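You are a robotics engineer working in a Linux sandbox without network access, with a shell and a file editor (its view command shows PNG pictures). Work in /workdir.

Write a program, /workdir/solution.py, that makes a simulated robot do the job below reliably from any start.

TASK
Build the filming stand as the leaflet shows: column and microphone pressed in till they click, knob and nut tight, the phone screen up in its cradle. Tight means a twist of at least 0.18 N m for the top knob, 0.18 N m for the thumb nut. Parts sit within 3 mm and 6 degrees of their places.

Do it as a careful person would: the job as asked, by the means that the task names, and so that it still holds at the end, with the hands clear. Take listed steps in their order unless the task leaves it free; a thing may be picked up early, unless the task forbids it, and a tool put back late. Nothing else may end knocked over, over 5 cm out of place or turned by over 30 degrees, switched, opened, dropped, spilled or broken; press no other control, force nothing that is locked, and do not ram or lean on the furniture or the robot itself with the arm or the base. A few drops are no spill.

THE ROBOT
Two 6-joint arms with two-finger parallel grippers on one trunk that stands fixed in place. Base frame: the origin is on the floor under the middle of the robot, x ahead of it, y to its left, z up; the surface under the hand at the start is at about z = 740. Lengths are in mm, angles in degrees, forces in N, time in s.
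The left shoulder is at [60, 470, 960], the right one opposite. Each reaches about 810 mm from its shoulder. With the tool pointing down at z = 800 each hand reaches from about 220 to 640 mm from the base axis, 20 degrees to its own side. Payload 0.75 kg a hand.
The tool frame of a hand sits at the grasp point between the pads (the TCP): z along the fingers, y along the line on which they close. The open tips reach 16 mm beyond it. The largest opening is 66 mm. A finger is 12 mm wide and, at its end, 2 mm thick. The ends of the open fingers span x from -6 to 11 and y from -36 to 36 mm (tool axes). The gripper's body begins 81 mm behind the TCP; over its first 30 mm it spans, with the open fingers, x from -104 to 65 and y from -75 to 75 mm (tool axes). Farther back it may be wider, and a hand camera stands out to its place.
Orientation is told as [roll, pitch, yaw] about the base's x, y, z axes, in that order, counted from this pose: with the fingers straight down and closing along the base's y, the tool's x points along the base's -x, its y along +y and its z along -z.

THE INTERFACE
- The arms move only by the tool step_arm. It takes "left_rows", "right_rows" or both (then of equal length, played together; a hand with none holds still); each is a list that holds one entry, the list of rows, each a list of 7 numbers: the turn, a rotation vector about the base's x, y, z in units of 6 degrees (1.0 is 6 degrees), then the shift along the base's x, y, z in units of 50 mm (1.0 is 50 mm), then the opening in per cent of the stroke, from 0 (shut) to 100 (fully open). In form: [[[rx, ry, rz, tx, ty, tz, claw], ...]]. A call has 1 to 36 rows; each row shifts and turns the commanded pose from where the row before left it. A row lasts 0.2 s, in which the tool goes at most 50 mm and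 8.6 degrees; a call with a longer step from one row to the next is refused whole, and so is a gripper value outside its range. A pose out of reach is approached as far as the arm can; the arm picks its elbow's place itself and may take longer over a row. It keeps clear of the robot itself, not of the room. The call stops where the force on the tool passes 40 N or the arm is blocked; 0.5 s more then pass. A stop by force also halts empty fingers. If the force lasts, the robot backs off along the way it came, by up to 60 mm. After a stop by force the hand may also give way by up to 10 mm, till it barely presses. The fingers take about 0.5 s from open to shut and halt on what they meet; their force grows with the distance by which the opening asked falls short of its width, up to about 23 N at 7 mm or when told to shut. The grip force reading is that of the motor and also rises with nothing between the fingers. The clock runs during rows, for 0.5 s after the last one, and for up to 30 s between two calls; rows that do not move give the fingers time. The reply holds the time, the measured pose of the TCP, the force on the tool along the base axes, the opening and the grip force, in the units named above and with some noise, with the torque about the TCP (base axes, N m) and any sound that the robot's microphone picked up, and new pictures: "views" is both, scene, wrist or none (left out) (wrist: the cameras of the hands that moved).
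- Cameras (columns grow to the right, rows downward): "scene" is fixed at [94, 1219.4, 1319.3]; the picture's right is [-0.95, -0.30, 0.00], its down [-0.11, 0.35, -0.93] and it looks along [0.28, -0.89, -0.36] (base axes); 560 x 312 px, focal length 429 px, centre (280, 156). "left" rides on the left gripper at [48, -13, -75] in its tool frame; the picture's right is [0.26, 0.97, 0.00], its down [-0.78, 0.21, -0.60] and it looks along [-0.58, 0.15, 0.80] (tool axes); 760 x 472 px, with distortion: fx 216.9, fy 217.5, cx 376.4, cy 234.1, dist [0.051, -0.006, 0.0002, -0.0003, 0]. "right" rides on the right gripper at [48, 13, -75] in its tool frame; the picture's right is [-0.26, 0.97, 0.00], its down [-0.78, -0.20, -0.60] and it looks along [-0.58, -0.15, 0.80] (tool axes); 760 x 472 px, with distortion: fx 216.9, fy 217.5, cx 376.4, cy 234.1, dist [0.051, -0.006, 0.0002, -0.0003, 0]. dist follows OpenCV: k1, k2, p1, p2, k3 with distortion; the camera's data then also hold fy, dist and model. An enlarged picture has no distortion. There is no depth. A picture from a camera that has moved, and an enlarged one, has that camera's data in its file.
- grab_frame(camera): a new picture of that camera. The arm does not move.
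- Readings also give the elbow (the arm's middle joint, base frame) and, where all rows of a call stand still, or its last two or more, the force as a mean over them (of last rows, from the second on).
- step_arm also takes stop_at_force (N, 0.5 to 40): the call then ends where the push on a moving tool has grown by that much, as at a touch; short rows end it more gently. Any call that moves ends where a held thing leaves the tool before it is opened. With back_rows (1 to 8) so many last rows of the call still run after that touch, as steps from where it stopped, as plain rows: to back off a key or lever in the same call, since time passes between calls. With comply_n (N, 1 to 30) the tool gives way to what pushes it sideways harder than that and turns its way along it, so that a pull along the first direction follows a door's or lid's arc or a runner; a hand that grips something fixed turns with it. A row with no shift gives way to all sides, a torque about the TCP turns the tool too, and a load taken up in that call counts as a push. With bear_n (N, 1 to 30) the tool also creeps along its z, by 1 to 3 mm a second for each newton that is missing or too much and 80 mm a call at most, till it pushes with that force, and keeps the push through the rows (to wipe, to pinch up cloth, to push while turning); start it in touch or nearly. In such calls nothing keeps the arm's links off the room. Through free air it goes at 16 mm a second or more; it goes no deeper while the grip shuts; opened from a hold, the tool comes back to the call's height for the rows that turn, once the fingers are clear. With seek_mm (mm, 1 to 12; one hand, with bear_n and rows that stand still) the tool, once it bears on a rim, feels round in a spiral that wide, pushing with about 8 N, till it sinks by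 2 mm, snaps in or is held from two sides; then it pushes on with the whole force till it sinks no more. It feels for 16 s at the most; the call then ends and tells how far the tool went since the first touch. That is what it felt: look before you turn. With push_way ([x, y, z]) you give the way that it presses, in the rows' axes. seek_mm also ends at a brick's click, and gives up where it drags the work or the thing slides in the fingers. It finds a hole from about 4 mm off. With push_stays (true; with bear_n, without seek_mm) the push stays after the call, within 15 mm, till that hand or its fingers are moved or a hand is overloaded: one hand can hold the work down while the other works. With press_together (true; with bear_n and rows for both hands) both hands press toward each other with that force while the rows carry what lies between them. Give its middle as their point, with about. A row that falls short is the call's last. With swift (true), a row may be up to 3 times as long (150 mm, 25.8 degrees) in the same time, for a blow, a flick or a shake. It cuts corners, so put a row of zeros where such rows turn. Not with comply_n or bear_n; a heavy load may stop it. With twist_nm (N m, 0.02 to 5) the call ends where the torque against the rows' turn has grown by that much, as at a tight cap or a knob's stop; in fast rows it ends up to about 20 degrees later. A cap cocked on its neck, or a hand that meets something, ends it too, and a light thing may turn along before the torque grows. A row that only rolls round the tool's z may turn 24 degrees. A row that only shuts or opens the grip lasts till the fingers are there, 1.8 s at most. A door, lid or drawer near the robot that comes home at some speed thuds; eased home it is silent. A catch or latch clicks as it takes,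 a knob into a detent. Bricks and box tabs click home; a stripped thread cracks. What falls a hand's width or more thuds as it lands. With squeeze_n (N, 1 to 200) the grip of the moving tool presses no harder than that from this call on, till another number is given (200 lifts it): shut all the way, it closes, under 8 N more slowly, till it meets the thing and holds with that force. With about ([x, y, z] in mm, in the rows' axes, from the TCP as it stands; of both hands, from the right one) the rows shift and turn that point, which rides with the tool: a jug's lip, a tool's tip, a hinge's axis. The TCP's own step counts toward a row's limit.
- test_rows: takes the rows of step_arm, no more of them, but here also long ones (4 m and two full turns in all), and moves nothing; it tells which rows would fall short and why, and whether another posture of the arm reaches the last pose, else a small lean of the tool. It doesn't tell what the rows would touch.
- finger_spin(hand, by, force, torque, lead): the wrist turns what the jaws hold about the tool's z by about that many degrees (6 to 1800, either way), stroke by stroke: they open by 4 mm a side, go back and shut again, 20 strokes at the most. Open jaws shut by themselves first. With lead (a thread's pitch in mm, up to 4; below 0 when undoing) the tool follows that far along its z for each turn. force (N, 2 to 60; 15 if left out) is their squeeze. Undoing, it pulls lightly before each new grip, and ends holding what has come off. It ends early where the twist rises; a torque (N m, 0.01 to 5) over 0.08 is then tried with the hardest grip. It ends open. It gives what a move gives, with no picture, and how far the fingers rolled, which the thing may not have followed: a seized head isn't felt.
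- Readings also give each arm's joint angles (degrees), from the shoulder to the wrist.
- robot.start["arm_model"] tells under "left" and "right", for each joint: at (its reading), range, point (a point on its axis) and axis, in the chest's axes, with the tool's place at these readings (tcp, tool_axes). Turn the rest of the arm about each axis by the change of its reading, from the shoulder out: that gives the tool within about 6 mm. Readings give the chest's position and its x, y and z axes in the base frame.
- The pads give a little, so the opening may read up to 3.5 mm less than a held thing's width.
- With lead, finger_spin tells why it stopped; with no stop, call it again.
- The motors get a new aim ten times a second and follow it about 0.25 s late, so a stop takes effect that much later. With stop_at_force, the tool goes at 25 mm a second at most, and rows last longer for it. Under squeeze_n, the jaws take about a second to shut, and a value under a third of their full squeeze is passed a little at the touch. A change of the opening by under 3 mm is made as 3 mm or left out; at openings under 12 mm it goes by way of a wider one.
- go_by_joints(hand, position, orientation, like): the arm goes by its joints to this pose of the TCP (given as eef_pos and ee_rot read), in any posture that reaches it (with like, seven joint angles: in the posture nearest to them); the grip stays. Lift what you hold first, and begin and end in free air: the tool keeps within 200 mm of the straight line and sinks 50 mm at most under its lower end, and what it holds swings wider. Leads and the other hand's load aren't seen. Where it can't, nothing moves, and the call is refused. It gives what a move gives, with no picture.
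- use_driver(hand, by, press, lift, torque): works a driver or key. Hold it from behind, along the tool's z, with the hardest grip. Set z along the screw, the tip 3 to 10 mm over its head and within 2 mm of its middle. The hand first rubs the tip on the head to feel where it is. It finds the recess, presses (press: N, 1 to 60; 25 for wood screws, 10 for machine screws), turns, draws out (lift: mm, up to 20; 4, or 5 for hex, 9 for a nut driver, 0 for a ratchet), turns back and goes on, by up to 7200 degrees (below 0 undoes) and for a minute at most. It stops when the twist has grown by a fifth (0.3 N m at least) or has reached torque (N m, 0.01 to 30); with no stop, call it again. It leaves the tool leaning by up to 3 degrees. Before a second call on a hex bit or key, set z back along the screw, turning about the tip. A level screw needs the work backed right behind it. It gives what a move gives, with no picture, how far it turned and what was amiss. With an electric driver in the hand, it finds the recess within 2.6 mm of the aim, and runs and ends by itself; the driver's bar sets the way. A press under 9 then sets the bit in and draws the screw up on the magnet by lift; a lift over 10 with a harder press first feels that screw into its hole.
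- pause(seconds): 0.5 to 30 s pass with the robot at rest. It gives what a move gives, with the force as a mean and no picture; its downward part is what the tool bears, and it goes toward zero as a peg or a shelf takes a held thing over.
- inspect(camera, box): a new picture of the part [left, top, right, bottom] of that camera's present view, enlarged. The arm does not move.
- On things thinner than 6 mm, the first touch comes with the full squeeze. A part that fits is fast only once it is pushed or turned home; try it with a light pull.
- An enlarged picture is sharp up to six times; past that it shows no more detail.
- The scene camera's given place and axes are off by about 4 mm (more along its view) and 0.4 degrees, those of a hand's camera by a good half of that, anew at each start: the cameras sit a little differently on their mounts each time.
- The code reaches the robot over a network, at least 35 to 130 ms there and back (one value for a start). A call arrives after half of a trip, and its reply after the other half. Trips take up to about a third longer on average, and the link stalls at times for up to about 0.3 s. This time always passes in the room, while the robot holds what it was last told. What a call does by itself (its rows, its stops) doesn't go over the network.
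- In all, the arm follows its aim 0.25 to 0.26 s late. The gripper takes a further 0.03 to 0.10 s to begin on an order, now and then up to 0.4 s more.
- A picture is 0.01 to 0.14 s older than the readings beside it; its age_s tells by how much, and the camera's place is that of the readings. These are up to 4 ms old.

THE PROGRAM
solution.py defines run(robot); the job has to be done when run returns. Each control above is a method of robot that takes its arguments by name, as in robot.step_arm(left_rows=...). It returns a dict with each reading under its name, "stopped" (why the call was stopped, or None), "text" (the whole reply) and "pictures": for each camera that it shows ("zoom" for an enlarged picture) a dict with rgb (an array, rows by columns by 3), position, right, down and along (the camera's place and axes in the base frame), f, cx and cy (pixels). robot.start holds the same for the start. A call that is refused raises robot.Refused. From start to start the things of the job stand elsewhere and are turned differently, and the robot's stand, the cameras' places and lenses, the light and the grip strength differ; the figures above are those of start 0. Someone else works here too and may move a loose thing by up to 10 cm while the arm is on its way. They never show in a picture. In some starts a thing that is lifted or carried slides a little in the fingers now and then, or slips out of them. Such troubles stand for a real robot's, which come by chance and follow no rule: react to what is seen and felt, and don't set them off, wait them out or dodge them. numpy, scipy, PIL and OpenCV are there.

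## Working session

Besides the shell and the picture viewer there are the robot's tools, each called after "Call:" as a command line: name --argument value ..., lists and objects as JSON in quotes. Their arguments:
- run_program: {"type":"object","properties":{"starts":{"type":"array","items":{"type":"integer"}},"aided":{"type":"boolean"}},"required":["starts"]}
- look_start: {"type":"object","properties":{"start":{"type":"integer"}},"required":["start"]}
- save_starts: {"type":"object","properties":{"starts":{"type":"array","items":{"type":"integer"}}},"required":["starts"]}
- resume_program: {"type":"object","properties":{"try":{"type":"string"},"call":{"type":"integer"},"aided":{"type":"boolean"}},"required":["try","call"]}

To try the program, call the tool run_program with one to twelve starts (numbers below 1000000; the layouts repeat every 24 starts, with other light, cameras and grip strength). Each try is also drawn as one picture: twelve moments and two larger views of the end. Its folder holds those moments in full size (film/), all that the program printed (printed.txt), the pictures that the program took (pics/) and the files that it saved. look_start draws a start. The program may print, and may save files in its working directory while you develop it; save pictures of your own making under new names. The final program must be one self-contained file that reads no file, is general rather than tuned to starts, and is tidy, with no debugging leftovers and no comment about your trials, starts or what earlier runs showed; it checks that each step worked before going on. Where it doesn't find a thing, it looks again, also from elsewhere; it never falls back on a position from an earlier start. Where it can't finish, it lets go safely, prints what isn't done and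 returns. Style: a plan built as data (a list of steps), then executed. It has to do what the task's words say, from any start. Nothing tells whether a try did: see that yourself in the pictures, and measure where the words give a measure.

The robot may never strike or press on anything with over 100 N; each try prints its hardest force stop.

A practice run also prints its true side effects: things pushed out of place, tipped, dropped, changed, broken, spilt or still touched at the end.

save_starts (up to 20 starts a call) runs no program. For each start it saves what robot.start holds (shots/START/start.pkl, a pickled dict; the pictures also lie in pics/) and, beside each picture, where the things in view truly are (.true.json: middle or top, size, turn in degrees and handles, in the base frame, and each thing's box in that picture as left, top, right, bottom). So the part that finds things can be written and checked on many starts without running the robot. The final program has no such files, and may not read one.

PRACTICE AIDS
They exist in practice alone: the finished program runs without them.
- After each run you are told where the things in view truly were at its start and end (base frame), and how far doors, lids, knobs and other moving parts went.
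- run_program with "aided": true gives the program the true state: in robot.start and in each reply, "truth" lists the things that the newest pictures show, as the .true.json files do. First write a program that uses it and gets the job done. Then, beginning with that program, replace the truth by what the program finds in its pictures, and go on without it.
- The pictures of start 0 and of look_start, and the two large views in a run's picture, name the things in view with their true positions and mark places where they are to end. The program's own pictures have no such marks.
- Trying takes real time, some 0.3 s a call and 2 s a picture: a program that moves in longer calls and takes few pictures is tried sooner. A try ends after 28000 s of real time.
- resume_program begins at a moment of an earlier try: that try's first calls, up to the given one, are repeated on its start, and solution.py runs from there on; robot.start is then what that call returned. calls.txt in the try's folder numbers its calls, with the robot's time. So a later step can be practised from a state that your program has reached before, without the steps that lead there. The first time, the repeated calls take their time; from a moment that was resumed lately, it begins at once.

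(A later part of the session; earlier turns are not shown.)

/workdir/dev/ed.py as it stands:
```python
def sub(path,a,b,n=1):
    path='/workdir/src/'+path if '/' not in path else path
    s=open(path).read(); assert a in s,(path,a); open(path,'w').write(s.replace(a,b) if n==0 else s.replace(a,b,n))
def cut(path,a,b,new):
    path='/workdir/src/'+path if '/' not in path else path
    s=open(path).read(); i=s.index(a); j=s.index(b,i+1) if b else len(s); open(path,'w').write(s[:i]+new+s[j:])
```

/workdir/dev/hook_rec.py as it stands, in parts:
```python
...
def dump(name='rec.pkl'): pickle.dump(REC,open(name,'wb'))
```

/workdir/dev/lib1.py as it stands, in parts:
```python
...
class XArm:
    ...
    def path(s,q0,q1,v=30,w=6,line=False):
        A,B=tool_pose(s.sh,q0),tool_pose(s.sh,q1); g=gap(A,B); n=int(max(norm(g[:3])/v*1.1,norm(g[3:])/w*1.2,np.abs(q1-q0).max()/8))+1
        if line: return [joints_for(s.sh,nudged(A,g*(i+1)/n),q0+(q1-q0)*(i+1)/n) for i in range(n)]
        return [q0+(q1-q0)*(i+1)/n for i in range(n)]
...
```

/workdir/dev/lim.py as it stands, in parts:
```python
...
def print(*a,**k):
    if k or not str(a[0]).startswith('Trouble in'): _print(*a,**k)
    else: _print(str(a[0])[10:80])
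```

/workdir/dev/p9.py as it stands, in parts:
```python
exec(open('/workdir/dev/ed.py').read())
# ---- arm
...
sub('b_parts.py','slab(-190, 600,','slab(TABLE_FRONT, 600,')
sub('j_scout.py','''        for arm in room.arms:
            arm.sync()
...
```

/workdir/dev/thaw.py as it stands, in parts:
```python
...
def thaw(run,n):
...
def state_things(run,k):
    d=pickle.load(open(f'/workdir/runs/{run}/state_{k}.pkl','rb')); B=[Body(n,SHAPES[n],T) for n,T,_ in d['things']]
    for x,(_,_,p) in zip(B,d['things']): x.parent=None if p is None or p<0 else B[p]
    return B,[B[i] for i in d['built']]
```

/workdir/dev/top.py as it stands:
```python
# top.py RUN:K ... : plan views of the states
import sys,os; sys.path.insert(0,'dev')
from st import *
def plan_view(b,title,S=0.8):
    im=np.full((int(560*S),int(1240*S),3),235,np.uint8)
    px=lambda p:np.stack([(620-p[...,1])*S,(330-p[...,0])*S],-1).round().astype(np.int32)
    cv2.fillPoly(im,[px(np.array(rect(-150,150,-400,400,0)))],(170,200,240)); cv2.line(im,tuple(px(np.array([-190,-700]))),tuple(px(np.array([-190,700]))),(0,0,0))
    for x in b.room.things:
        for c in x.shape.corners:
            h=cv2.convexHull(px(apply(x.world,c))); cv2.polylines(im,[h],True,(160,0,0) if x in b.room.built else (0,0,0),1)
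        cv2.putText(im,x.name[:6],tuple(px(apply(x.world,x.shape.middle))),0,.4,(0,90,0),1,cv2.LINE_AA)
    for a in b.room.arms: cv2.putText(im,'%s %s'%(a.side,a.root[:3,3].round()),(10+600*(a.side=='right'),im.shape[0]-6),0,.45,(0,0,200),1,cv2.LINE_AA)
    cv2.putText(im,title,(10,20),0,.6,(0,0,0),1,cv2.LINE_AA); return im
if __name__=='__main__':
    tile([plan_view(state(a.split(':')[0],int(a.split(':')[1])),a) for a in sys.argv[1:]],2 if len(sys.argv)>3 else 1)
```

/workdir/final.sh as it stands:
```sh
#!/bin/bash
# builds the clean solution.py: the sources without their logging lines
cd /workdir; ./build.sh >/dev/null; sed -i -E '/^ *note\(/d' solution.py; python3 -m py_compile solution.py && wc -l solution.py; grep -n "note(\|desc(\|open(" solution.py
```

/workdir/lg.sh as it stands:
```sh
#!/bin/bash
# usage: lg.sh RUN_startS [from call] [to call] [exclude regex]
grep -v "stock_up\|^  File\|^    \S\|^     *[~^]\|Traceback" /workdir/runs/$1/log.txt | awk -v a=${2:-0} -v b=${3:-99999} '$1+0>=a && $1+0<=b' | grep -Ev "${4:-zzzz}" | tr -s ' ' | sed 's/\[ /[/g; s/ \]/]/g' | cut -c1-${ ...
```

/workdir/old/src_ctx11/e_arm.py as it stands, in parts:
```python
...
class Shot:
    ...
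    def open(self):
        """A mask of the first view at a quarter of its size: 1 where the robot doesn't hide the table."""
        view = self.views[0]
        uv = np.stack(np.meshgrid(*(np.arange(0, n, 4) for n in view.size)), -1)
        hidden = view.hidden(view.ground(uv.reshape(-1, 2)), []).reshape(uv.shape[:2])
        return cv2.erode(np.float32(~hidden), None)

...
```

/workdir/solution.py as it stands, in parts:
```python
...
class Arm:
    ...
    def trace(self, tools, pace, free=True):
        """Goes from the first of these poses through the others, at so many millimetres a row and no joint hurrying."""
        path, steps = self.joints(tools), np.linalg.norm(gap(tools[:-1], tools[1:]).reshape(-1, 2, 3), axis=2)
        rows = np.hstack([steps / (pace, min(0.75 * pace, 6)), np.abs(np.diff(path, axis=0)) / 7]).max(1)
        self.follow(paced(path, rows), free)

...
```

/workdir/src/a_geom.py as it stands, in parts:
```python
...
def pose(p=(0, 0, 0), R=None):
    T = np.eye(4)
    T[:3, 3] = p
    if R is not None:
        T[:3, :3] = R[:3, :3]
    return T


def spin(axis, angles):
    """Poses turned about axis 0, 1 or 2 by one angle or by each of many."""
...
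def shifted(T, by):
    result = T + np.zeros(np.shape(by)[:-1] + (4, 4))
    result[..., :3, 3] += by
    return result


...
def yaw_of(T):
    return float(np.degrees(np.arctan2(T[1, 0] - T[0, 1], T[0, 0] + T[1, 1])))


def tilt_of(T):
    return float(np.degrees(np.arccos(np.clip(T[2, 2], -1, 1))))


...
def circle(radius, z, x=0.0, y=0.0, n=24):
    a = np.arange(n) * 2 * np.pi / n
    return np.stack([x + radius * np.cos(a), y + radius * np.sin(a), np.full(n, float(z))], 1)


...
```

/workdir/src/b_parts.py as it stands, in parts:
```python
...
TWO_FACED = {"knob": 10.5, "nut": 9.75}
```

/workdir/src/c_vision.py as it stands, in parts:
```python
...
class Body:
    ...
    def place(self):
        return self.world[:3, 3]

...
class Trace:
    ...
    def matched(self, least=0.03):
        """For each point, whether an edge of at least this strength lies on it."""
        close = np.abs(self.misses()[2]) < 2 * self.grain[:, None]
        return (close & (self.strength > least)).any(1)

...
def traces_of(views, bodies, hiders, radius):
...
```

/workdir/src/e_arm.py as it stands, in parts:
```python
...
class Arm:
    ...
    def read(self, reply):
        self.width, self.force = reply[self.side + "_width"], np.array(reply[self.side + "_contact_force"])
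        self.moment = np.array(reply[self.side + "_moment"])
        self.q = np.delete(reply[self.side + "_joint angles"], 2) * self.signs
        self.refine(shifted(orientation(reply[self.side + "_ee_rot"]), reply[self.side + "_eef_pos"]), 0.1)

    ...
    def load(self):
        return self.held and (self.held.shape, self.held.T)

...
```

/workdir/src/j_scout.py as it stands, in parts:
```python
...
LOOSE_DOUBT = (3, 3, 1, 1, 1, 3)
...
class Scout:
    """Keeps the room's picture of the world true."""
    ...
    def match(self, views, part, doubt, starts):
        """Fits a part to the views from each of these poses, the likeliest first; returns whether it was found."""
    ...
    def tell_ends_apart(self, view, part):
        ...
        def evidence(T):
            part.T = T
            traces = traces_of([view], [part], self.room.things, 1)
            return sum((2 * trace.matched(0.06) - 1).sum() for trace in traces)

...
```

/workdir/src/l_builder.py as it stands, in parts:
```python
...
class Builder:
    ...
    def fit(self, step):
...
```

```bash
cd /workdir; for s in 360 361 362 363 369 374; do echo "== $s"; W=170 ./lg.sh 038_start$s | grep "EXP\|ENDS\|TROUBLE\|===== knob\|===== nut"; done
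```

```text
== 360
 34 56 EXP knob (0, 90) 4.63 ('r49u az84 c2', 'r41^ az68 c0', array([-28., -468., 10.]))
 36 87 ENDS knob 0.11 [np.int64(176), np.int64(15)]
 51 110 ENDS knob 89.49 [np.int64(199), np.int64(-6)]
 51 110 EXP knob (0, 170) 20.71 ('r51u az-92 c20', 'r30^ az47 c0', array([-29., -478., 18.]))
 53 118 ENDS knob 89.14 [np.int64(256), np.int64(153)]
 70 143 ENDS knob 174.51 [np.int64(67), np.int64(93)]
 70 143 EXP nut (0, 90) 19.13 ('r51u az94 c11', 'r40^ az80 c3', array([-149., -472., 7.]))
 73 155 ENDS nut 0.15 [np.int64(199), np.int64(55)]
 80 170 TROUBLE the right arm was stopped (stopped in row 34 (right hand): the held thing left the tool; the commanded pose is now the measured one)
 115 228 EXP nut (0, 180) inf None
 147 307 EXP done [('knob', 4), ('nut', 91)]
 483 896 choose ===== knob [-31. -483. -5.] r47u az-76 c2 | r46u az22 c4 [0. 0. 11.] True
 485 902 ENDS knob 4.91 [np.int64(114), np.int64(272)]
 485 902 choose ===== knob [-32. -481. 19.] r41^ az116 c0 | r46u az30 c1 [0. 0. 11.] False
 487 914 ENDS knob 174.66 [np.int64(211), np.int64(165)]
 503 939 ENDS knob 88.49 [np.int64(269), np.int64(179)]
 503 939 choose ===== knob [-40. -485. 10.] r17^ az-124 c0 | r75u az72 c1 [0. 0. 11.] True
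 505 944 ENDS knob 89.04 [np.int64(266), np.int64(-12)]
 511 953 TROUBLE the right arm was stopped (stopped in row 6 (right hand): the held thing left the tool; the commanded pose is now the measured one)
 551 1022 choose ===== knob [-87. -508. -5.] r50u az-90 c0 | r46u az22 c4 [-0. 0. 11.] True
 553 1042 ENDS knob 1.98 [np.int64(112), np.int64(274)]
 553 1042 choose ===== knob [-86. -504. 18.] r50u az-91 c0 | r45^ az40 c8 [0. 0. 11.] False
 555 1048 ENDS knob 174.86 [np.int64(292), np.int64(91)]
 570 1072 ENDS knob 89.03 [np.int64(296), np.int64(76)]
 570 1072 choose ===== knob [-72. -485. 10.] r35^ az-172 c16 | r60u az62 c5 [0. 0. 11.] True
 572 1080 ENDS knob 89.14 [np.int64(176), np.int64(-59)]
 619 1146 TROUBLE the fingers don't get round the knob
1052 1978 choose ===== nut [-146. -559. 6.] r34^ az-92 c0 | r55u az30 c9 [0. 0. 10.] True
1054 1985 ENDS nut 87.63 [np.int64(27), np.int64(162)]
1054 1985 choose ===== nut [-145. -540. 6.] r16u az103 c0 | r75^ az60 c21 [0. -0. 10.] True
1056 1990 ENDS nut 90.07 [np.int64(191), np.int64(78)]
== 361
 82 167 EXP knob (0, 90) 5.15 ('r35^ az142 c0', 'r55u az80 c0', array([32., -428., 10.]))
 84 201 ENDS knob 1.62 [np.int64(131), np.int64(26)]
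 99 224 ENDS knob 90.64 [np.int64(215), np.int64(54)]
 99 224 EXP knob (0, 170) 8.19 ('r26^ az-79 c1', 'r55u az80 c7', array([30., -438., 18.]))
 101 232 ENDS knob 90.74 [np.int64(264), np.int64(69)]
 117 257 ENDS knob 174.39 [np.int64(292), np.int64(67)]
 117 257 EXP nut (0, 90) 46.71 ('r52u az-143 c33', 'r40^ az-120 c0', array([-34., -527., 7.]))
 120 270 ENDS nut 0.98 [np.int64(169), np.int64(43)]
 135 294 ENDS nut 90.20 [np.int64(174), np.int64(22)]
 135 294 EXP nut (0, 180) 55.00 ('r41^ az49 c20', 'r50u az40 c4', array([-30., -520., 10.]))
 137 303 ENDS nut 90.65 [np.int64(178), np.int64(48)]
 153 330 ENDS nut 179.27 [np.int64(186), np.int64(112)]
 186 388 EXP done [('knob', 5), ('nut', 2)]
 356 700 TROUBLE the fingers don't get round the yoke
 568 1072 choose ===== knob [29. -440. -5.] r10u az101 c0 | r15u az-28 c0 [0. 0. 11.] True
 570 1078 ENDS knob 5.01 [np.int64(182), np.int64(213)]
 570 1078 choose ===== knob [30. -438. 18.] r45^ az71 c25 | r41u az-132 c19 [0. 0. 11.] False
 572 1092 ENDS knob 174.62 [np.int64(214), np.int64(167)]
 587 1114 ENDS knob 88.57 [np.int64(270), np.int64(163)]
 587 1114 choose ===== knob [40. -430. 10.] r21^ az33 c0 | r70u az92 c0 [0. 0. 11.] True
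 589 1119 ENDS knob 90.49 [np.int64(265), np.int64(73)]
 960 1760 choose ===== nut [-32. -516. -6.] r33u az-70 c5 | r30u az30 c6 [-0. 0. 10.] True
 962 1766 ENDS nut 1.12 [np.int64(145), np.int64(202)]
 962 1766 choose ===== nut [-30. -521. 10.] r40^ az50 c3 | r50u az-120 c0 [0. -0. 6.] False
 964 1789 ENDS nut 179.16 [np.int64(166), np.int64(91)]
 979 1811 ENDS nut 89.61 [np.int64(157), np.int64(155)]
 979 1811 choose ===== nut [-27. -512. 6.] r20u az60 c0 | r70^ az80 c1 [0. -0. 10.] True
 982 1820 ENDS nut 89.70 [np.int64(169), np.int64(37)]
== 362
 34 55 EXP knob (0, 90) 1.74 ('r34^ az95 c0', 'r56u az107 c0', array([28., -428., 10.]))
 36 85 ENDS knob 1.92 [np.int64(137), np.int64(27)]
 53 111 ENDS knob 90.50 [np.int64(218), np.int64(43)]
 53 111 EXP knob (0, 170) 1.01 ('r49u az-77 c1', 'r32^ az138 c0', array([30., -438., 18.]))
 56 123 ENDS knob 88.67 [np.int64(285), np.int64(176)]
 72 145 ENDS knob 174.43 [np.int64(78), np.int64(135)]
 72 145 EXP nut (0, 90) 31.77 ('r52u az111 c17', 'r41^ az48 c9', array([124., -513., 7.]))
 74 155 ENDS nut 0.58 [np.int64(173), np.int64(6)]
 90 180 ENDS nut 90.03 [np.int64(162), np.int64(47)]
 90 180 EXP nut (0, 180) 112.01 ('r36^ az-106 c46', 'r55u az-60 c36', array([120., -520., 10.]))
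 92 189 ENDS nut 90.63 [np.int64(155), np.int64(52)]
 108 212 ENDS nut 179.86 [np.int64(171), np.int64(73)]
 173 344 EXP done [('knob', 6), ('nut', 8)]
 275 539 TROUBLE the short spacer is not where it was
 520 992 choose ===== knob [29. -440. -4.] r46u az85 c2 | r46u az21 c1 [0. 0. 11.] True
 522 1000 ENDS knob 5.27 [np.int64(133), np.int64(255)]
 522 1000 choose ===== knob [27. -443. 18.] r43u az115 c0 | r45^ az60 c8 [0. 0. 11.] False
 524 1008 ENDS knob 175.05 [np.int64(231), np.int64(116)]
 542 1037 ENDS knob 89.15 [np.int64(267), np.int64(19)]
 542 1037 choose ===== knob [28. -452. 9.] r26u az-141 c0 | r66^ az1 c0 [-0. 0. 11.] True
 544 1041 ENDS knob 90.20 [np.int64(188), np.int64(-10)]
 946 1750 choose ===== nut [121. -521. -11.] r6^ az178 c7 | r0^ az168 c0 [0. 0. 13.] False
 948 1758 ENDS nut 2.13 [np.int64(99), np.int64(171)]
 948 1758 choose ===== nut [122. -520. 9.] r49u az31 c12 | r41^ az48 c9 [0. 0. 6.] False
 950 1775 ENDS nut 179.65 [np.int64(191), np.int64(98)]
 965 1798 ENDS nut 90.47 [np.int64(174), np.int64(49)]
 965 1798 choose ===== nut [119. -528. 6.] r5^ az-120 c0 | r85u az69 c11 [0. 0. 10.] True
 967 1805 ENDS nut 90.79 [np.int64(166), np.int64(64)]
== 363
 34 60 EXP knob (0, 90) 2.84 ('r49u az94 c1', 'r41^ az68 c0', array([32., -468., 10.]))
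 36 92 ENDS knob 0.35 [np.int64(176), np.int64(-19)]
 51 116 ENDS knob 89.19 [np.int64(202), np.int64(-2)]
 51 116 EXP knob (0, 170) 0.36 ('r41u az-100 c0', 'r40^ az48 c0', array([31., -478., 18.]))
 53 124 ENDS knob 88.80 [np.int64(265), np.int64(161)]
 70 151 ENDS knob 174.07 [np.int64(162), np.int64(168)]
 70 151 EXP nut (0, 90) 41.38 ('r57u az112 c12', 'r36^ az-14 c18', array([8., -360., 13.]))
 73 162 ENDS nut 0.44 [np.int64(176), np.int64(-7)]
 88 187 ENDS nut 90.08 [np.int64(165), np.int64(4)]
 88 187 EXP nut (0, 180) 131.95 ('r36^ az-167 c89', 'r55u az90 c10', array([-0., -360., 16.]))
 90 197 ENDS nut 90.62 [np.int64(138), np.int64(29)]
 105 221 ENDS nut 179.23 [np.int64(167), np.int64(60)]
 138 281 EXP done [('knob', 4), ('nut', 175)]
 443 821 choose ===== knob [31. -481. -6.] r12u az79 c0 | r16u az9 c0 [0. 0. 11.] True
 445 826 ENDS knob 4.87 [np.int64(180), np.int64(219)]
 445 826 choose ===== knob [29. -478. 18.] r45^ az109 c23 | r40u az-60 c0 [0. 0. 11.] False
 447 840 ENDS knob 174.43 [np.int64(197), np.int64(139)]
 462 863 ENDS knob 88.70 [np.int64(251), np.int64(161)]
 462 863 choose ===== knob [22. -471. 10.] r30^ az103 c0 | r60u az99 c4 [0. 0. 11.] True
 464 868 ENDS knob 89.06 [np.int64(182), np.int64(-35)]
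 469 877 TROUBLE the right arm was stopped (stopped in row 7 (right hand): the held thing left the tool; the commanded pose is now the measured one)
 541 1019 choose ===== knob [88. -573. -4.] r15u az-132 c0 | r16u az10 c0 [0. -0. 11.] True
 543 1042 ENDS knob 3.81 [np.int64(175), np.int64(187)]
 543 1042 choose ===== knob [86. -571. 18.] r53u az-86 c0 | r41^ az28 c9 [-0. 0. 11.] False
 545 1053 ENDS knob 176.58 [np.int64(264), np.int64(111)]
 560 1077 ENDS knob 89.24 [np.int64(232), np.int64(-5)]
 560 1077 choose ===== knob [85. -572. 10.] r29^ az-140 c0 | r60u az101 c4 [0. 0. 11.] True
 562 1086 ENDS knob 89.27 [np.int64(168), np.int64(-87)]
 962 1860 choose ===== nut [0. -359. 15.] r44^ az42 c9 | r45u az-80 c0 [0. 0. 6.] False
 964 1883 ENDS nut 178.90 [np.int64(164), np.int64(112)]
 980 1910 ENDS nut 89.06 [np.int64(195), np.int64(148)]
 980 1910 choose ===== nut [32. -352. 12.] r14u az99 c0 | r75^ az89 c5 [0. -0. 10.] True
 982 1918 ENDS nut 89.86 [np.int64(172), np.int64(7)]
== 369
 34 55 EXP knob (0, 90) 1.72 ('r35^ az94 c0', 'r56u az87 c0', array([32., -428., 10.]))
 36 85 ENDS knob 1.21 [np.int64(132), np.int64(27)]
 52 109 ENDS knob 90.28 [np.int64(171), np.int64(10)]
 52 109 EXP knob (0, 170) 11.36 ('r50u az-90 c11', 'r32^ az98 c0', array([31., -438., 18.]))
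 55 121 ENDS knob 88.72 [np.int64(255), np.int64(168)]
 70 143 ENDS knob 173.43 [np.int64(190), np.int64(122)]
 70 143 EXP nut (0, 90) 42.14 ('r44^ az61 c17', 'r46u az50 c19', array([124., -513., 7.]))
 72 150 ENDS nut 1.22 [np.int64(156), np.int64(19)]
 87 172 ENDS nut 90.06 [np.int64(167), np.int64(42)]
 87 172 EXP nut (0, 180) 41.48 ('r40^ az-120 c7', 'r50u az40 c5', array([120., -520., 10.]))
 89 180 ENDS nut 90.50 [np.int64(164), np.int64(74)]
 105 204 ENDS nut 179.59 [np.int64(177), np.int64(68)]
 170 340 EXP done [('knob', 5), ('nut', 2)]
 497 904 choose ===== knob [32. -442. -2.] r25u az88 c0 | r30u az32 c2 [-0. 0. 11.] True
 499 910 ENDS knob 5.60 [np.int64(160), np.int64(258)]
 499 910 choose ===== knob [32. -440. 18.] r45u az98 c0 | r41^ az148 c0 [0. 0. 11.] False
 501 920 ENDS knob 174.84 [np.int64(283), np.int64(72)]
 516 941 ENDS knob 89.07 [np.int64(285), np.int64(83)]
 516 941 choose ===== knob [45. -440. 11.] r24^ az-73 c6 | r75u az91 c0 [0. 0. 11.] True
 518 948 ENDS knob 88.79 [np.int64(268), np.int64(53)]
 927 1648 choose ===== nut [118. -523. -9.] r42u az-40 c6 | r40u az19 c0 [-0. -0. 13.] True
 929 1655 ENDS nut 1.03 [np.int64(122), np.int64(173)]
 929 1655 choose ===== nut [120. -524. 10.] r50u az-51 c2 | r41^ az48 c9 [0. 0. 6.] False
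 931 1672 ENDS nut 179.74 [np.int64(163), np.int64(79)]
 947 1697 ENDS nut 90.35 [np.int64(171), np.int64(57)]
 947 1697 choose ===== nut [116. -524. 7.] r30^ az-121 c0 | r59u az69 c7 [0. 0. 10.] True
 949 1704 ENDS nut 91.82 [np.int64(110), np.int64(49)]
1193 2168 TROUBLE the cradle is not where it was
== 374
 34 57 EXP knob (0, 90) 9.70 ('r54u az94 c0', 'r36^ az-34 c9', array([41., -364., 16.]))
 36 90 TROUBLE the knob is not where it was
 71 150 EXP knob (0, 90) 11.00 ('r50u az-75 c5', 'r41^ az-32 c4', array([41., -364., 16.]))
 73 182 ENDS knob 0.14 [np.int64(182), np.int64(-20)]
 92 212 ENDS knob 89.55 [np.int64(196), np.int64(-26)]
 92 212 EXP knob (0, 170) 2.32 ('r32^ az143 c0', 'r50u az69 c0', array([30., -438., 18.]))
 94 222 ENDS knob 88.92 [np.int64(264), np.int64(47)]
 109 243 ENDS knob 175.94 [np.int64(241), np.int64(128)]
 109 243 EXP nut (0, 90) 25.53 ('r49^ az52 c3', 'r40u az-60 c17', array([-86., -487., 7.]))
 111 252 ENDS nut 1.28 [np.int64(149), np.int64(26)]
 127 278 ENDS nut 89.87 [np.int64(176), np.int64(101)]
 127 278 EXP nut (0, 180) 33.76 ('r40^ az121 c0', 'r50u az-110 c3', array([-60., -520., 10.]))
 129 286 ENDS nut 90.17 [np.int64(197), np.int64(106)]
 144 308 ENDS nut 179.56 [np.int64(187), np.int64(103)]
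 177 366 EXP done [('knob', 4), ('nut', 1)]
 498 934 choose ===== knob [33. -442. -3.] r19^ az94 c0 | r16^ az-18 c0 [-0. 0. 11.] True
 501 945 ENDS knob 4.25 [np.int64(109), np.int64(200)]
 501 945 choose ===== knob [32. -443. 17.] r51u az-77 c2 | r36^ az106 c0 [-0. 0. 11.] False
 503 956 ENDS knob 174.73 [np.int64(282), np.int64(109)]
 518 979 ENDS knob 89.03 [np.int64(269), np.int64(-7)]
 518 979 choose ===== knob [38. -451. 10.] r54u az-60 c15 | r36^ az-37 c4 [0. 0. 11.] True
 520 985 ENDS knob 90.00 [np.int64(215), np.int64(73)]
 933 1688 choose ===== nut [-58. -518. -8.] r29^ az171 c21 | r30^ az60 c4 [0. -0. 10.] True
 935 1695 ENDS nut 0.68 [np.int64(101), np.int64(110)]
 935 1695 choose ===== nut [-58. -519. 9.] r40^ az-168 c10 | r50u az-120 c0 [0. 0. 6.] False
 937 1713 ENDS nut 179.16 [np.int64(150), np.int64(135)]
 952 1734 ENDS nut 89.44 [np.int64(204), np.int64(154)]
 952 1734 choose ===== nut [-22. -514. 6.] r19u az60 c0 | r70^ az70 c1 [0. -0. 10.] True
 955 1744 ENDS nut 89.85 [np.int64(184), np.int64(97)]
```

```bash
cd /workdir && cat > dev/x46.py <<'E'
exec(open('/workdir/dev/thaw.py').read())
import re
def ev(d,p):
    T=traces_of(d['views'],[p],d['hiders'],1); out=[]
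    for l in (.04,.06,.1):
        m=np.concatenate([t.matched(l) for t in T]); out.append((m.sum(),(~m).sum()))
    return np.array(out)
R=[]
for log in sorted(glob.glob('/workdir/runs/03[1-8]_*/log.txt')):
    run=log.split('/')[-2]; L=open(log).read().split('\n')
    for i,l in enumerate(L):
        m=re.search(r'fit(\d+) look_at x\d+  ?(nut|knob) ',l)
        if not m or not os.path.exists(f'/workdir/runs/{run}/fits/{m[1]}.pkl'): continue
        d=thaw(run,int(m[1])); p=d['bodies'][0]
        class S: room=type('R',(),dict(things=d['hiders']))
        Scout.match(S,d['views'],p,LOOSE_DOUBT,[p.T,*shifted(p.T,circle(7,0,n=6))]); a=ev(d,p); t=tilt_of(p.T)
        p.T=p.T@pose(2*TWO_FACED[m[2]]*Z,spin(0,180)); fit(d['views'],[p],{p:LOOSE_DOUBT},d['hiders']); b=ev(d,p)
        R.append((run,m[1],m[2],t,a,b))
pickle.dump(R,open('/tmp/ends.pkl','wb'))
E
OMP_NUM_THREADS=1 python3 dev/x46.py && python3 - <<'E'
import pickle,numpy as np
R=pickle.load(open('/tmp/ends.pkl','rb'))
for li,l in enumerate((.04,.06,.1)):
  for w in (0.3,0.5,0.7,1.0):
    G={}
    for run,n,k,t,a,b in R:
        ref=(a[1]@(1,-1))-(b[1]@(1,-1)); flipped=ref<0
        tt=180-t if flipped else t
        if t>150 and flipped: continue
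        d=(a[li]-b[li])@(1,-w)*(-1 if flipped else 1)
        G.setdefault((k,'up' if tt<30 else 'down' if tt>150 else 'side'),[]).append(d)
    print(l,w,{k:(len(v),np.sort(v)[:2].round().astype(int).tolist()) for k,v in sorted(G.items())})
E
```

```text
0.04 0.3 {('knob', 'down'): (19, [59, 65]), ('knob', 'side'): (28, [20, 46]), ('knob', 'up'): (47, [9, 22]), ('nut', 'down'): (17, [56, 58]), ('nut', 'side'): (24, [-31, -27]), ('nut', 'up'): (46, [31, 37])}
0.04 0.5 {('knob', 'down'): (19, [52, 58]), ('knob', 'side'): (28, [38, 70]), ('knob', 'up'): (47, [28, 47]), ('nut', 'down'): (17, [52, 52]), ('nut', 'side'): (24, [-26, -17]), ('nut', 'up'): (46, [52, 58])}
0.04 0.7 {('knob', 'down'): (19, [45, 52]), ('knob', 'side'): (28, [56, 94]), ('knob', 'up'): (47, [48, 72]), ('nut', 'down'): (17, [46, 46]), ('nut', 'side'): (24, [-20, -7]), ('nut', 'up'): (46, [72, 78])}
0.04 1.0 {('knob', 'down'): (19, [35, 43]), ('knob', 'side'): (28, [82, 92]), ('knob', 'up'): (47, [78, 105]), ('nut', 'down'): (17, [37, 37]), ('nut', 'side'): (24, [-11, 9]), ('nut', 'up'): (46, [102, 109])}
0.06 0.3 {('knob', 'down'): (19, [44, 56]), ('knob', 'side'): (28, [59, 74]), ('knob', 'up'): (47, [30, 32]), ('nut', 'down'): (17, [40, 44]), ('nut', 'side'): (24, [15, 18]), ('nut', 'up'): (46, [31, 37])}
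0.06 0.5 {('knob', 'down'): (19, [35, 49]), ('knob', 'side'): (28, [83, 90]), ('knob', 'up'): (47, [52, 54]), ('nut', 'down'): (17, [31, 36]), ('nut', 'side'): (24, [26, 30]), ('nut', 'up'): (46, [52, 58])}
0.06 0.7 {('knob', 'down'): (19, [26, 42]), ('knob', 'side'): (28, [88, 92]), ('knob', 'up'): (47, [73, 74]), ('nut', 'down'): (17, [22, 27]), ('nut', 'side'): (24, [16, 42]), ('nut', 'up'): (46, [72, 78])}
0.06 1.0 {('knob', 'down'): (19, [12, 31]), ('knob', 'side'): (28, [87, 90]), ('knob', 'up'): (47, [105, 105]), ('nut', 'down'): (17, [9, 15]), ('nut', 'side'): (24, [2, 47]), ('nut', 'up'): (46, [102, 109])}
0.1 0.3 {('knob', 'down'): (19, [35, 42]), ('knob', 'side'): (28, [64, 70]), ('knob', 'up'): (47, [30, 32]), ('nut', 'down'): (17, [22, 46]), ('nut', 'side'): (24, [-13, 16]), ('nut', 'up'): (46, [31, 37])}
0.1 0.5 {('knob', 'down'): (19, [24, 34]), ('knob', 'side'): (28, [68, 72]), ('knob', 'up'): (47, [52, 52]), ('nut', 'down'): (17, [10, 38]), ('nut', 'side'): (24, [-30, 14]), ('nut', 'up'): (46, [52, 58])}
0.1 0.7 {('knob', 'down'): (19, [14, 25]), ('knob', 'side'): (28, [64, 68]), ('knob', 'up'): (47, [72, 73]), ('nut', 'down'): (17, [-2, 31]), ('nut', 'side'): (24, [-47, 3]), ('nut', 'up'): (46, [72, 78])}
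0.1 1.0 {('knob', 'down'): (19, [-2, 11]), ('knob', 'side'): (28, [56, 63]), ('knob', 'up'): (47, [103, 105]), ('nut', 'down'): (17, [-19, 19]), ('nut', 'side'): (24, [-72, -14]), ('nut', 'up'): (46, [102, 109])}
```

```bash
cd /workdir && W=200 ./lg.sh 038_start360 | grep -B14 -A8 "don't get round"; echo ======; W=200 ./lg.sh 038_start361 | grep -B12 -A10 "don't get round"; grep -h "^.*real .* cpu" runs/038_*/log.txt; ls -l --time-style=full-iso runs/038_*/log.txt
```

```text
 590 1108 enter 0 None sank 4.06 [1.28 -0.28 8.84 -0.06 -0.11 -0.15]
 591 1109 stroke 0.11 [9.2 6.1 -1.] [2.1 -0.3 -1.6 0.4 0.8 -0.5] [-0.7 1.6 0.1] 29.60
 592 1110 grip 51.40 51.60
 595 1114 grip 51.40 51.60
 599 1117 fit099 study column 0.60/18 long s 0.98/44 boom 0.95/675 washer 0.95/246 knob 0.91/319 | base[-1.3 0.4 -0. 0. -0. 0.] hand[1.2 -0.4 0.5 -0.3 0.1 0.2] knob[0.5 -0.3 -1.8 0.1 1.3 0.] column[-0
 599 1117 GAUGE knob [0.47 -0.31 7.05 0.11 1.31 0.]
 599 1117 STATE 10 real 1369
 599 1117 TURN r51u az7 c34 75 l45^ az-10 c0 [-22. 20. 22.] 7.05
 602 1122 fit100 study base 0.89/889 column 0.86/93 short 0.89/120 yoke 0.99/113 | base[-1.4 -0.3 -0. -0. -0. -0.1] hand[1.4 0.3 0.3 0. -0. 0.] column[0.4 -0. 1.4 -0. 1.2 0.1] short [-0.1 -0.2 -1.3 -0
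 606 1127 grip 0 0.00
 613 1136 fit101 study column 0.67/2 long s 0.99/85 boom 0.92/664 washer 0.90/165 knob 0.94/219 | base[0.7 0.3 0. -0. -0. 0.4] hand[-0.7 -0.3 -1.5 -0.1 0.5 -0.] column[-0.3 0. -1.1 -0.1 -1. 0.5] long 
 617 1142 try [0.14 -0.11 -2.32] [-0.01 0.26 -0.16 -0.1 0.12 0.2] [-1. -1. -1. 1. 1. -1.] [35. 52. 34. 37. 63. -63.]
 618 1144 try [-1.11 -0.72 -1.21] [-0. -0.69 1.57 0.32 -0.7 -0.5] [-1. -1. -1. 1. 1. -1.] [35. 52. 34. 37. 63. -63.]
 619 1146 try [-0.53 0.56 -4.3] [0.15 0.2 0.23 -0.31 -0.18 0.27] [-1. -1. -1. 1. 1. -1.] [35. 52. 34. 37. 63. -63.]
 619 1146 TROUBLE the fingers don't get round the knob
 621 1148 grip 51.40 51.60
 626 1154 grip 20 20.00
 664 1224 fit102 leaflet leafle 0.64/540 | leafle[-2. -3. 0. -0.3 0.2 -0.5]
 664 1224 rss 469
 668 1248 fit103 study column 0.89/16 long s 0.74/46 boom 0.77/475 washer 0.69/81 knob 0.83/204 | hand[0. -0. -2.3 -0. 0.1 -0.] column[-0. -0. 0.1 0. 0.8 -0.5] long s[0.5 -0.2 0.1 -0.2 0.6 -0.6] boom[
 668 1248 GAUGE knob [0.58 -0.06 6.6 -0.17 0.34 0.01]
 668 1248 TURN l50u az-83 c27 75 r30^ az10 c10 [-22. -20. 22.] 6.60
 671 1254 fit104 study base 0.95/1050 column 0.92/70 microp 0.92/11 short 0.94/31 yoke 0.99/79 | column[0.2 0. 0.9 0.1 0.3 0.1] short [0.3 -0.1 1.3 0.4 -0. 0.2]
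======
 330 649 choose ===== yoke [112. 262. 1.] l35^ az-89 c9 | l35^ az-75 c8 [0. 40. 9.] False
 333 663 fit052 look_at x1 yoke 0.92/363 | yoke[-0.8 -1.3 -0.4 0.3 1.1 -0.1]
 337 669 grip 0 33.40
 339 671 fit053 look_at_load x1 yoke 0.87/216 | yoke[-0.6 0.4 0.4 -0.6 0.2 -0.4]
 341 677 fit054 look_at_load x1 yoke 0.95/238 | yoke[0.4 -0.5 -0.5 1. 0.3 0.6]
 345 683 grip 54.00 54.20
 348 686 fit055 look_at x1 yoke 0.85/413 | yoke[2.2 -0.6 2. -0.1 -1.8 0.2]
 348 686 choose ===== yoke [-43. 7. 14.] r25^ az102 c2 | r25^ az92 c0 [0. -58. 9.] True
 350 690 fit056 look_at x1 yoke 0.94/293 | yoke[1.6 1.5 -0.9 0.6 1.1 -0.]
 354 696 try [2.21 -0.31 6.48] [-0.19 -0.8 0.01 -0.03 0.29 -0.09] [-1. -1. -1. -1. 1. 1.] [27. 37. 98. 30. 45. 73.]
 355 698 try [2.5 -0.24 6.21] [-0.24 -0.81 0.15 0.28 0.04 -0.58] [-1. -1. -1. -1. 1. 1.] [27. 37. 98. 30. 45. 73.]
 356 700 try [2.41 -0.54 6.15] [-0.2 -0.8 0.06 -0.06 0.16 -0.38] [-1. -1. -1. -1. 1. 1.] [27. 37. 98. 30. 45. 73.]
 356 700 TROUBLE the fingers don't get round the yoke
 359 703 grip 54.00 52.60
 396 769 fit057 leaflet leafle 0.69/559 | leafle[-0.7 0. -0.1 -0.3 0.2 -0.]
 396 769 rss 437
 396 769 ASIDE long spacer 13.70 79.94 [120. -40. 0.]
 398 801 fit058 look_at x1 long s 0.98/397 | long s[0.2 2.2 0.3 0.9 0.6 0.1]
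 402 807 try [0.03 -1.26 -1.04] [-0.12 -0. 0.22 0.1 -0.08 -0.13] [-1. -1. 1. 1. 1. 1.] [20. 57. 61. 53. 58. -104.]
 403 808 try [-0.76 -0.52 -0.64] [-0.02 0. 0.07 -0.13 0.13 0.02] [-1. -1. 1. 1. 1. 1.] [20. 57. 61. 53. 58. -104.]
 404 809 grip 0 28.80
 406 812 fit059 look_at_load x1 long s 0.97/303 | long s[0.3 -0.4 -0.4 -0.5 -0.9 -1.7]
 408 813 fit060 look_at_load x1 long s 0.97/300 | 
1404  2665 real 6278.60 cpu 196.75
1306  2423 real 5285.15 cpu 215.44
1269  2360 real 5342.53 cpu 233.22
1306  2558 real 6173.24 cpu 213.34
1297  2347 real 5336.35 cpu 194.17
1304  2432 real 5725.16 cpu 184.79
-rw-r--r-- 1 agent agent 61200 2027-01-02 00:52:08.232496374 +0000 runs/038_start360/log.txt
-rw-r--r-- 1 agent agent 56909 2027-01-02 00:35:20.360459537 +0000 runs/038_start361/log.txt
-rw-r--r-- 1 agent agent 55196 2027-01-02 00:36:16.460461587 +0000 runs/038_start362/log.txt
-rw-r--r-- 1 agent agent 59640 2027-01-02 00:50:08.736492006 +0000 runs/038_start363/log.txt
-rw-r--r-- 1 agent agent 60747 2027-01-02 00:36:25.902139257 +0000 runs/038_start369/log.txt
-rw-r--r-- 1 agent agent 58175 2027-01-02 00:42:40.336475618 +0000 runs/038_start374/log.txt
```

```bash
cd /workdir && python3 - <<'E'
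exec(open('/workdir/dev/ed.py').read())
sub('j_scout.py','''            return sum((2 * trace.matched(0.06) - 1).sum() for trace in traces)''','''            return sum(np.where(trace.matched(0.06), 2, -1).sum() for trace in traces)''',1)
E
sed -n 118,140p src/j_scout.py; ./final.sh; awk 'length>120' solution.py; head -30 solution.py; grep -n -i "start [0-9]\|layout\|debug\|trial\|TODO" solution.py; python3 -m pyflakes solution.py 2>/dev/null | head; (OMP_NUM_THREADS=1 timeout 500 python3 dev/mock.py 037_start340 037_start348 2>&1 | tail -20)
```

```text
    def look_at(self, arm, part):
        """Measures a standing part afresh; returns whether it is still about where it was."""
        view = arm.picture(apply(part.world, part.shape.hull * 1.15))
        found = self.match([view], part, LOOSE_DOUBT, [part.T, *shifted(part.T, circle(7, 0, n=6))])
        if found and part.name in TWO_FACED:
            self.tell_ends_apart(view, part)
        return found

    def tell_ends_apart(self, view, part):
        """Takes a part to lie that way round in which more of its edges show clearly and fewer are missing."""
        def evidence(T):
            part.T = T
            traces = traces_of([view], [part], self.room.things, 1)
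            return sum(np.where(trace.matched(0.06), 2, -1).sum() for trace in traces)

        believed, part.T = part.T, part.T @ pose(2 * TWO_FACED[part.name] * Z, spin(0, 180))
        fit([view], [part], {part: LOOSE_DOUBT}, self.room.things)
        note("ENDS", part.name, tilt_of(believed), [evidence(T) for T in (believed, part.T)])
        part.T = max((believed, part.T), key=evidence)

    def look_at_load(self, arm):
        """Measures how a part lies in the fingers, where it may have slid or swung; returns whether it was found."""
2693 solution.py
import re
from contextlib import suppress
from copy import copy
from dataclasses import dataclass
from functools import cache, cached_property, lru_cache, partial

import cv2
import numpy as np
from scipy.optimize import minimize
from scipy.spatial import ConvexHull, cKDTree
from scipy.spatial.transform import Rotation

# ---------------------------------------------------------------------------
# Poses: 4x4 matrices, millimetres and degrees
# ---------------------------------------------------------------------------
X, Y, Z = np.eye(3)
DOWN = np.diag([-1.0, 1.0, -1.0, 1.0])


def unit(v):
    return np.asarray(v, float) / (np.linalg.norm(v, axis=-1, keepdims=True) + 1e-12)


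def norm(v):
    return float(np.linalg.norm(v))


def turn(vector):
    """Rotation matrix of a rotation vector in degrees."""
    return cv2.Rodrigues(np.radians(np.asarray(vector, float)))[0]
    TURN r50u az-8 c38 50 l45^ az-10 c0 [-22.  20.  22.] 10.2
    sim 1595 s, 974 calls, cpu 45 s
== 037_start348
Trouble in 'fit microphone': no hand can bring the microphone to its place
    STOCK
Trouble in 'fit microphone': no hand can bring the microphone to its place
    STOCK
Trouble in 'fit microphone': no hand can bring the microphone to its place
    STOCK
Trouble in 'fit microphone': no hand can bring the microphone to its place
    STOCK
Trouble in 'fit microphone': no hand can bring the microphone to its place
    STOCK
Trouble in 'fit microphone': no hand can bring the microphone to its place
    STOCK
Trouble in 'fit microphone': no hand can bring the microphone to its place
    STOCK
Trouble in 'fit microphone': no hand can bring the microphone to its place
    GAVE UP 'fit microphone' failed again and again
    sim 74 s, 43 calls, cpu 84 s
```

```bash
cd /workdir && cat dev/why.py; W=220 ./lg.sh 037_start348 | sed -n 28,48p; W=220 ./lg.sh 036_start312 | grep -m2 "===== micro"
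```

```text
# why.py CASE... : plays the mock till a step can't be planned, then tells why and draws the room
import sys,os
A=sys.argv[1:]; __name__='x'
exec(open('/workdir/dev/mock.py').read())
T_=open('/workdir/dev/top.py').read(); exec(T_[T_.index('def plan_view'):T_.index('if __name__')])
np.set_printoptions(precision=1,suppress=True,linewidth=200)
ims=[]
for a in A:
    b,k=builder_for(a); M.update(b=b,t=0,calls=0); print('==',a); room=b.room
    try:
        for step in PLAN[k:]: getattr(b,step.action)(step)
        print('   fine'); continue
    except Trouble as e: print('   ',e)
    part=room.loose(step.part)[0]; print('   ',part.place,'tilt %.0f'%tilt_of(part.world),'lift',room.lift_for(part))
    def report(tag):
        P=b.picks(room,part); print('   ',tag,[(p.arm.side[0],int(np.isfinite(p.bounds).any(1).sum()),int(np.isfinite(p.costs).sum()),np.sort(p.costs)[:2]) for p in P])
    report('all')
    for x in list(room.things):
        if x is not part and (norm(x.place-part.place)<170 or x.name=='leaflet'):
            i=room.things.index(x); room.things.pop(i); report('without '+x.name); room.things.insert(i,x)
    S=b.seats(room,step,part,room.arms,None,10); print('    seats',[(p.arm.side[0],int(np.isfinite(p.costs).sum()),np.sort(p.costs)[:2]) for p in S])
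    ims.append(plan_view(b,a+' '+step.part,0.6))
if ims: tile(ims,2)
 93 190 press 10 0.37 [-3.1 2. 16.4] 19.20
 94 192 press 13 0.37 [-2.9 4.6 18.6] 19.20
 95 194 > heard: snap
 95 194 press 16 0.37 [-3.2 4.3 21.] 19.20
 97 196 grip 40.10 40.30
 99 199 STATE 2 real 439
 99 199 TROUBLE no hand can bring the microphone to its place
 134 271 fit009 leaflet leafle 0.69/526 | leafle[-2. 2. 0. 0.1 -0.2 0.1]
 134 271 rss 414
 134 271 choose ===== microphone [192. -256. -1.] r28^ az40 c35 | r23^ az120 c3 [-3. -2. 56.] False
 136 305 fit010 look_at x1 microp 0.97/274 | microp[1. -0.4 -0.7 -0.4 -0.8 -0.5]
 140 312 try [-0.27 -0.81 -1.02] [-0.1 0.05 0.13 0.29 -0.11 -0.02] [-1. -1. 1. -1. -1. 1.] [16. 51. 72. 16. 29. -153.]
 141 313 try [-0.85 -0.54 0.15] [-0.03 -0.21 0.41 0.14 -0.22 -0.07] [-1. -1. 1. -1. -1. 1.] [16. 51. 72. 16. 29. -153.]
 142 314 grip 0 21.50
 144 316 fit011 look_at_load x1 microp 0.96/217 | 
 146 324 fit012 look_at_load x1 microp 0.93/213 | 
 150 330 grip 42.60 42.20
 153 333 fit013 look_at x1 microp 0.89/254 | microp[-0.1 0.5 -0.1 -0. -0.3 -0.8]
 153 333 choose ===== microphone [126. -480. -1.] r13^ az-50 c22 | r75u az100 c0 [0. 0. 56.] True
 155 341 fit014 look_at x1 microp 0.95/295 | microp[-0.2 -0.9 0.2 0. -0.1 0.5]
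 159 347 grip 0 21.50
 86 169 choose ===== microphone [19. -312. 5.] r48u az-8 c23 | r35^ az-0 c0 [0. 0. 56.] True
```

```bash
cd /workdir && OMP_NUM_THREADS=1 python3 dev/why.py 037_start348; cat > dev/x47.py <<'E'
exec(open('/workdir/dev/thaw.py').read())
for k in (0,2):
    B,_=state_things('037_start348',k); print([(b.name,b.place.round(1),round(yaw_of(b.world)),round(tilt_of(b.world))) for b in B if b.name in('microphone','leaflet','microphone rest','lamp','column rest')])
d=thaw('037_start348',10); p=d['bodies'][0]; print([(b.name,b.place.round(1),round(yaw_of(b.world)),round(tilt_of(b.world))) for b in d['hiders'] if b.name in('microphone','leaflet','microphone rest','lamp','column rest')])
E
python3 dev/x47.py
```

```text
== 037_start348
    no hand can bring the microphone to its place
    [ 191.5 -255.8   -0.2] tilt 84 lift 120.0
    all [('r', 116, 0, array([inf, inf])), ('l', 0, 0, array([inf, inf]))]
    without leaflet [('r', 116, 86, array([0.1, 0.1])), ('l', 0, 0, array([inf, inf]))]
    without column rest [('r', 116, 0, array([inf, inf])), ('l', 0, 0, array([inf, inf]))]
    without lamp [('r', 116, 0, array([inf, inf])), ('l', 0, 0, array([inf, inf]))]
    without lamp [('r', 116, 0, array([inf, inf])), ('l', 0, 0, array([inf, inf]))]
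    seats [('r', 76, array([0., 0.])), ('l', 46, array([0., 0.]))]
[('leaflet', array([248.3, -49.6,   0. ]), -14, 1), ('column rest', array([ 100.5, -164.8,    0.3]), 0, 1), ('lamp', array([  50.2, -223.5,    0.5]), -7, 2), ('lamp', array([ 138.6, -384.8,    0.6]), -5, 2), ('microphone rest', array([ -89.8, -365. ,    0.8]), 0, 1), ('microphone', array([ 191.5, -255.8,   -0.2]), -25, 84)]
[('leaflet', array([248.3, -49.6,   0. ]), -14, 1), ('column rest', array([ 100.5, -164.8,    0.3]), 0, 1), ('lamp', array([  50.2, -223.5,    0.5]), -7, 2), ('lamp', array([ 138.6, -384.8,    0.6]), -5, 2), ('microphone rest', array([ -89.8, -365. ,    0.8]), 0, 1), ('microphone', array([ 191.5, -255.8,   -0.2]), -25, 84)]
[('leaflet', array([251., -38.,   0.]), -14, 0), ('column rest', array([ 100.3, -164.6,   -0.2]), 90, 1), ('lamp', array([  50.1, -223.6,    0.2]), -6, 1), ('lamp', array([ 139.3, -384.7,   -0.1]), -3, 2), ('microphone rest', array([ -89.8, -365.2,    0. ]), 0, 1), ('microphone', array([ 191.5, -255.8,   -0.7]), -31, 84)]
```

View /workdir/dev/sheet.png

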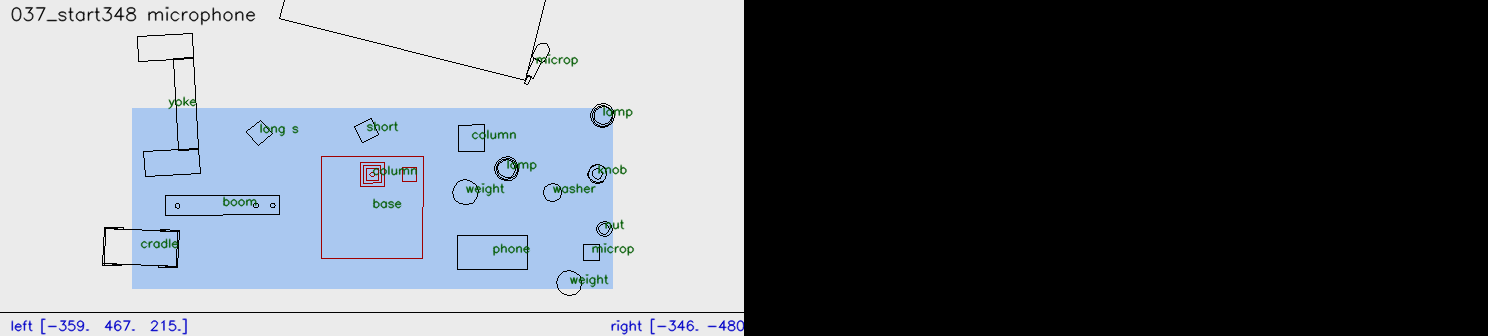

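```bash
cd /workdir && cat > dev/x48.py <<'E'
exec(open('/workdir/dev/thaw.py').read())
import re
for log in sorted(glob.glob('/workdir/runs/03[78]_*/log.txt')):
    run=log.split('/')[-2]; ns=[int(m) for m in re.findall(r'fit(\d+) leaflet',open(log).read())]
    for n in ns[:3 if '348' in run else 1]:
        d=thaw(run,n); p=d['bodies'][0]; T0=p.T; out=[]
        for dy in (0,-30,-15,15,30):
            p.T=T0@pose(dy*Y); r=fit(d['views'],[p],d['free'],[],d['radii'])[p]; out.append('%.0f,%.0f %.2f/%d'%(*p.place[:2],*r))
        print(run,n,' | '.join(out))
E
OMP_NUM_THREADS=1 python3 dev/x48.py
```

```text
037_start340 1 212,-16 0.74/607 | 212,-50 0.48/384 | 212,-33 0.48/396 | 212,-8 0.49/403 | 213,17 0.50/395
037_start341 1 248,40 0.63/482 | 242,8 0.33/257 | 248,40 0.63/481 | 248,45 0.39/298 | 255,76 0.35/260
037_start342 1 242,-50 0.69/546 | 241,-76 0.47/376 | 242,-61 0.54/426 | 242,-45 0.55/429 | 243,-23 0.47/379
037_start343 1 171,-108 0.68/555 | 171,-141 0.44/354 | 171,-122 0.49/392 | 171,-108 0.68/554 | 172,-83 0.41/340
037_start344 1 203,-44 0.70/586 | 201,-67 0.43/354 | 202,-52 0.51/420 | 204,-34 0.50/425 | 205,-4 0.54/462
037_start346 1 236,-76 0.71/571 | 231,-110 0.45/356 | 233,-96 0.49/391 | 236,-76 0.71/570 | 239,-53 0.43/350
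037_start347 1 191,111 0.72/586 | 192,78 0.40/330 | 192,104 0.51/418 | 191,120 0.56/446 | 191,146 0.42/330
037_start348 1 248,-50 0.48/313 | 240,-82 0.47/294 | 245,-62 0.49/316 | 251,-38 0.65/425 | 254,-29 0.54/364
037_start348 9 251,-38 0.69/526 | 244,-66 0.46/357 | 248,-50 0.49/378 | 254,-29 0.54/409 | 259,-7 0.44/341
037_start348 95 251,-38 0.67/517 | 244,-68 0.44/338 | 248,-49 0.50/382 | 254,-29 0.55/419 | 257,-15 0.45/350
037_start349 1 191,55 0.72/598 | 189,31 0.43/367 | 191,55 0.72/600 | 193,66 0.50/415 | 195,94 0.43/358
037_start353 1 234,-111 0.47/371 | 234,-142 0.45/348 | 234,-123 0.44/347 | 234,-90 0.70/560 | 234,-90 0.70/560
037_start354 1 205,-60 0.73/558 | 203,-87 0.49/371 | 205,-60 0.73/559 | 205,-60 0.73/555 | 207,-25 0.47/365
037_start358 1 219,-72 0.66/532 | 219,-94 0.45/352 | 219,-81 0.48/385 | 220,-65 0.49/391 | 221,-35 0.42/337
038_start360 1 179,108 0.70/551 | 179,83 0.45/373 | 179,101 0.52/416 | 179,120 0.50/395 | 180,146 0.53/410
038_start361 1 228,101 0.71/541 | 229,71 0.37/280 | 229,88 0.41/316 | 228,114 0.39/304 | 227,133 0.37/289
038_start362 1 214,45 0.67/524 | 215,30 0.45/359 | 214,45 0.67/524 | 214,58 0.46/354 | 212,84 0.40/320
038_start363 1 204,99 0.74/593 | 201,72 0.43/326 | 204,99 0.75/594 | 206,110 0.45/354 | 209,138 0.46/351
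038_start369 1 220,-53 0.68/537 | 220,-76 0.43/340 | 221,-61 0.53/421 | 221,-44 0.49/380 | 221,-19 0.48/358
038_start374 1 212,-32 0.60/462 | 211,-55 0.42/322 | 212,-40 0.44/342 | 213,-24 0.50/385 | 214,-3 0.41/312
```

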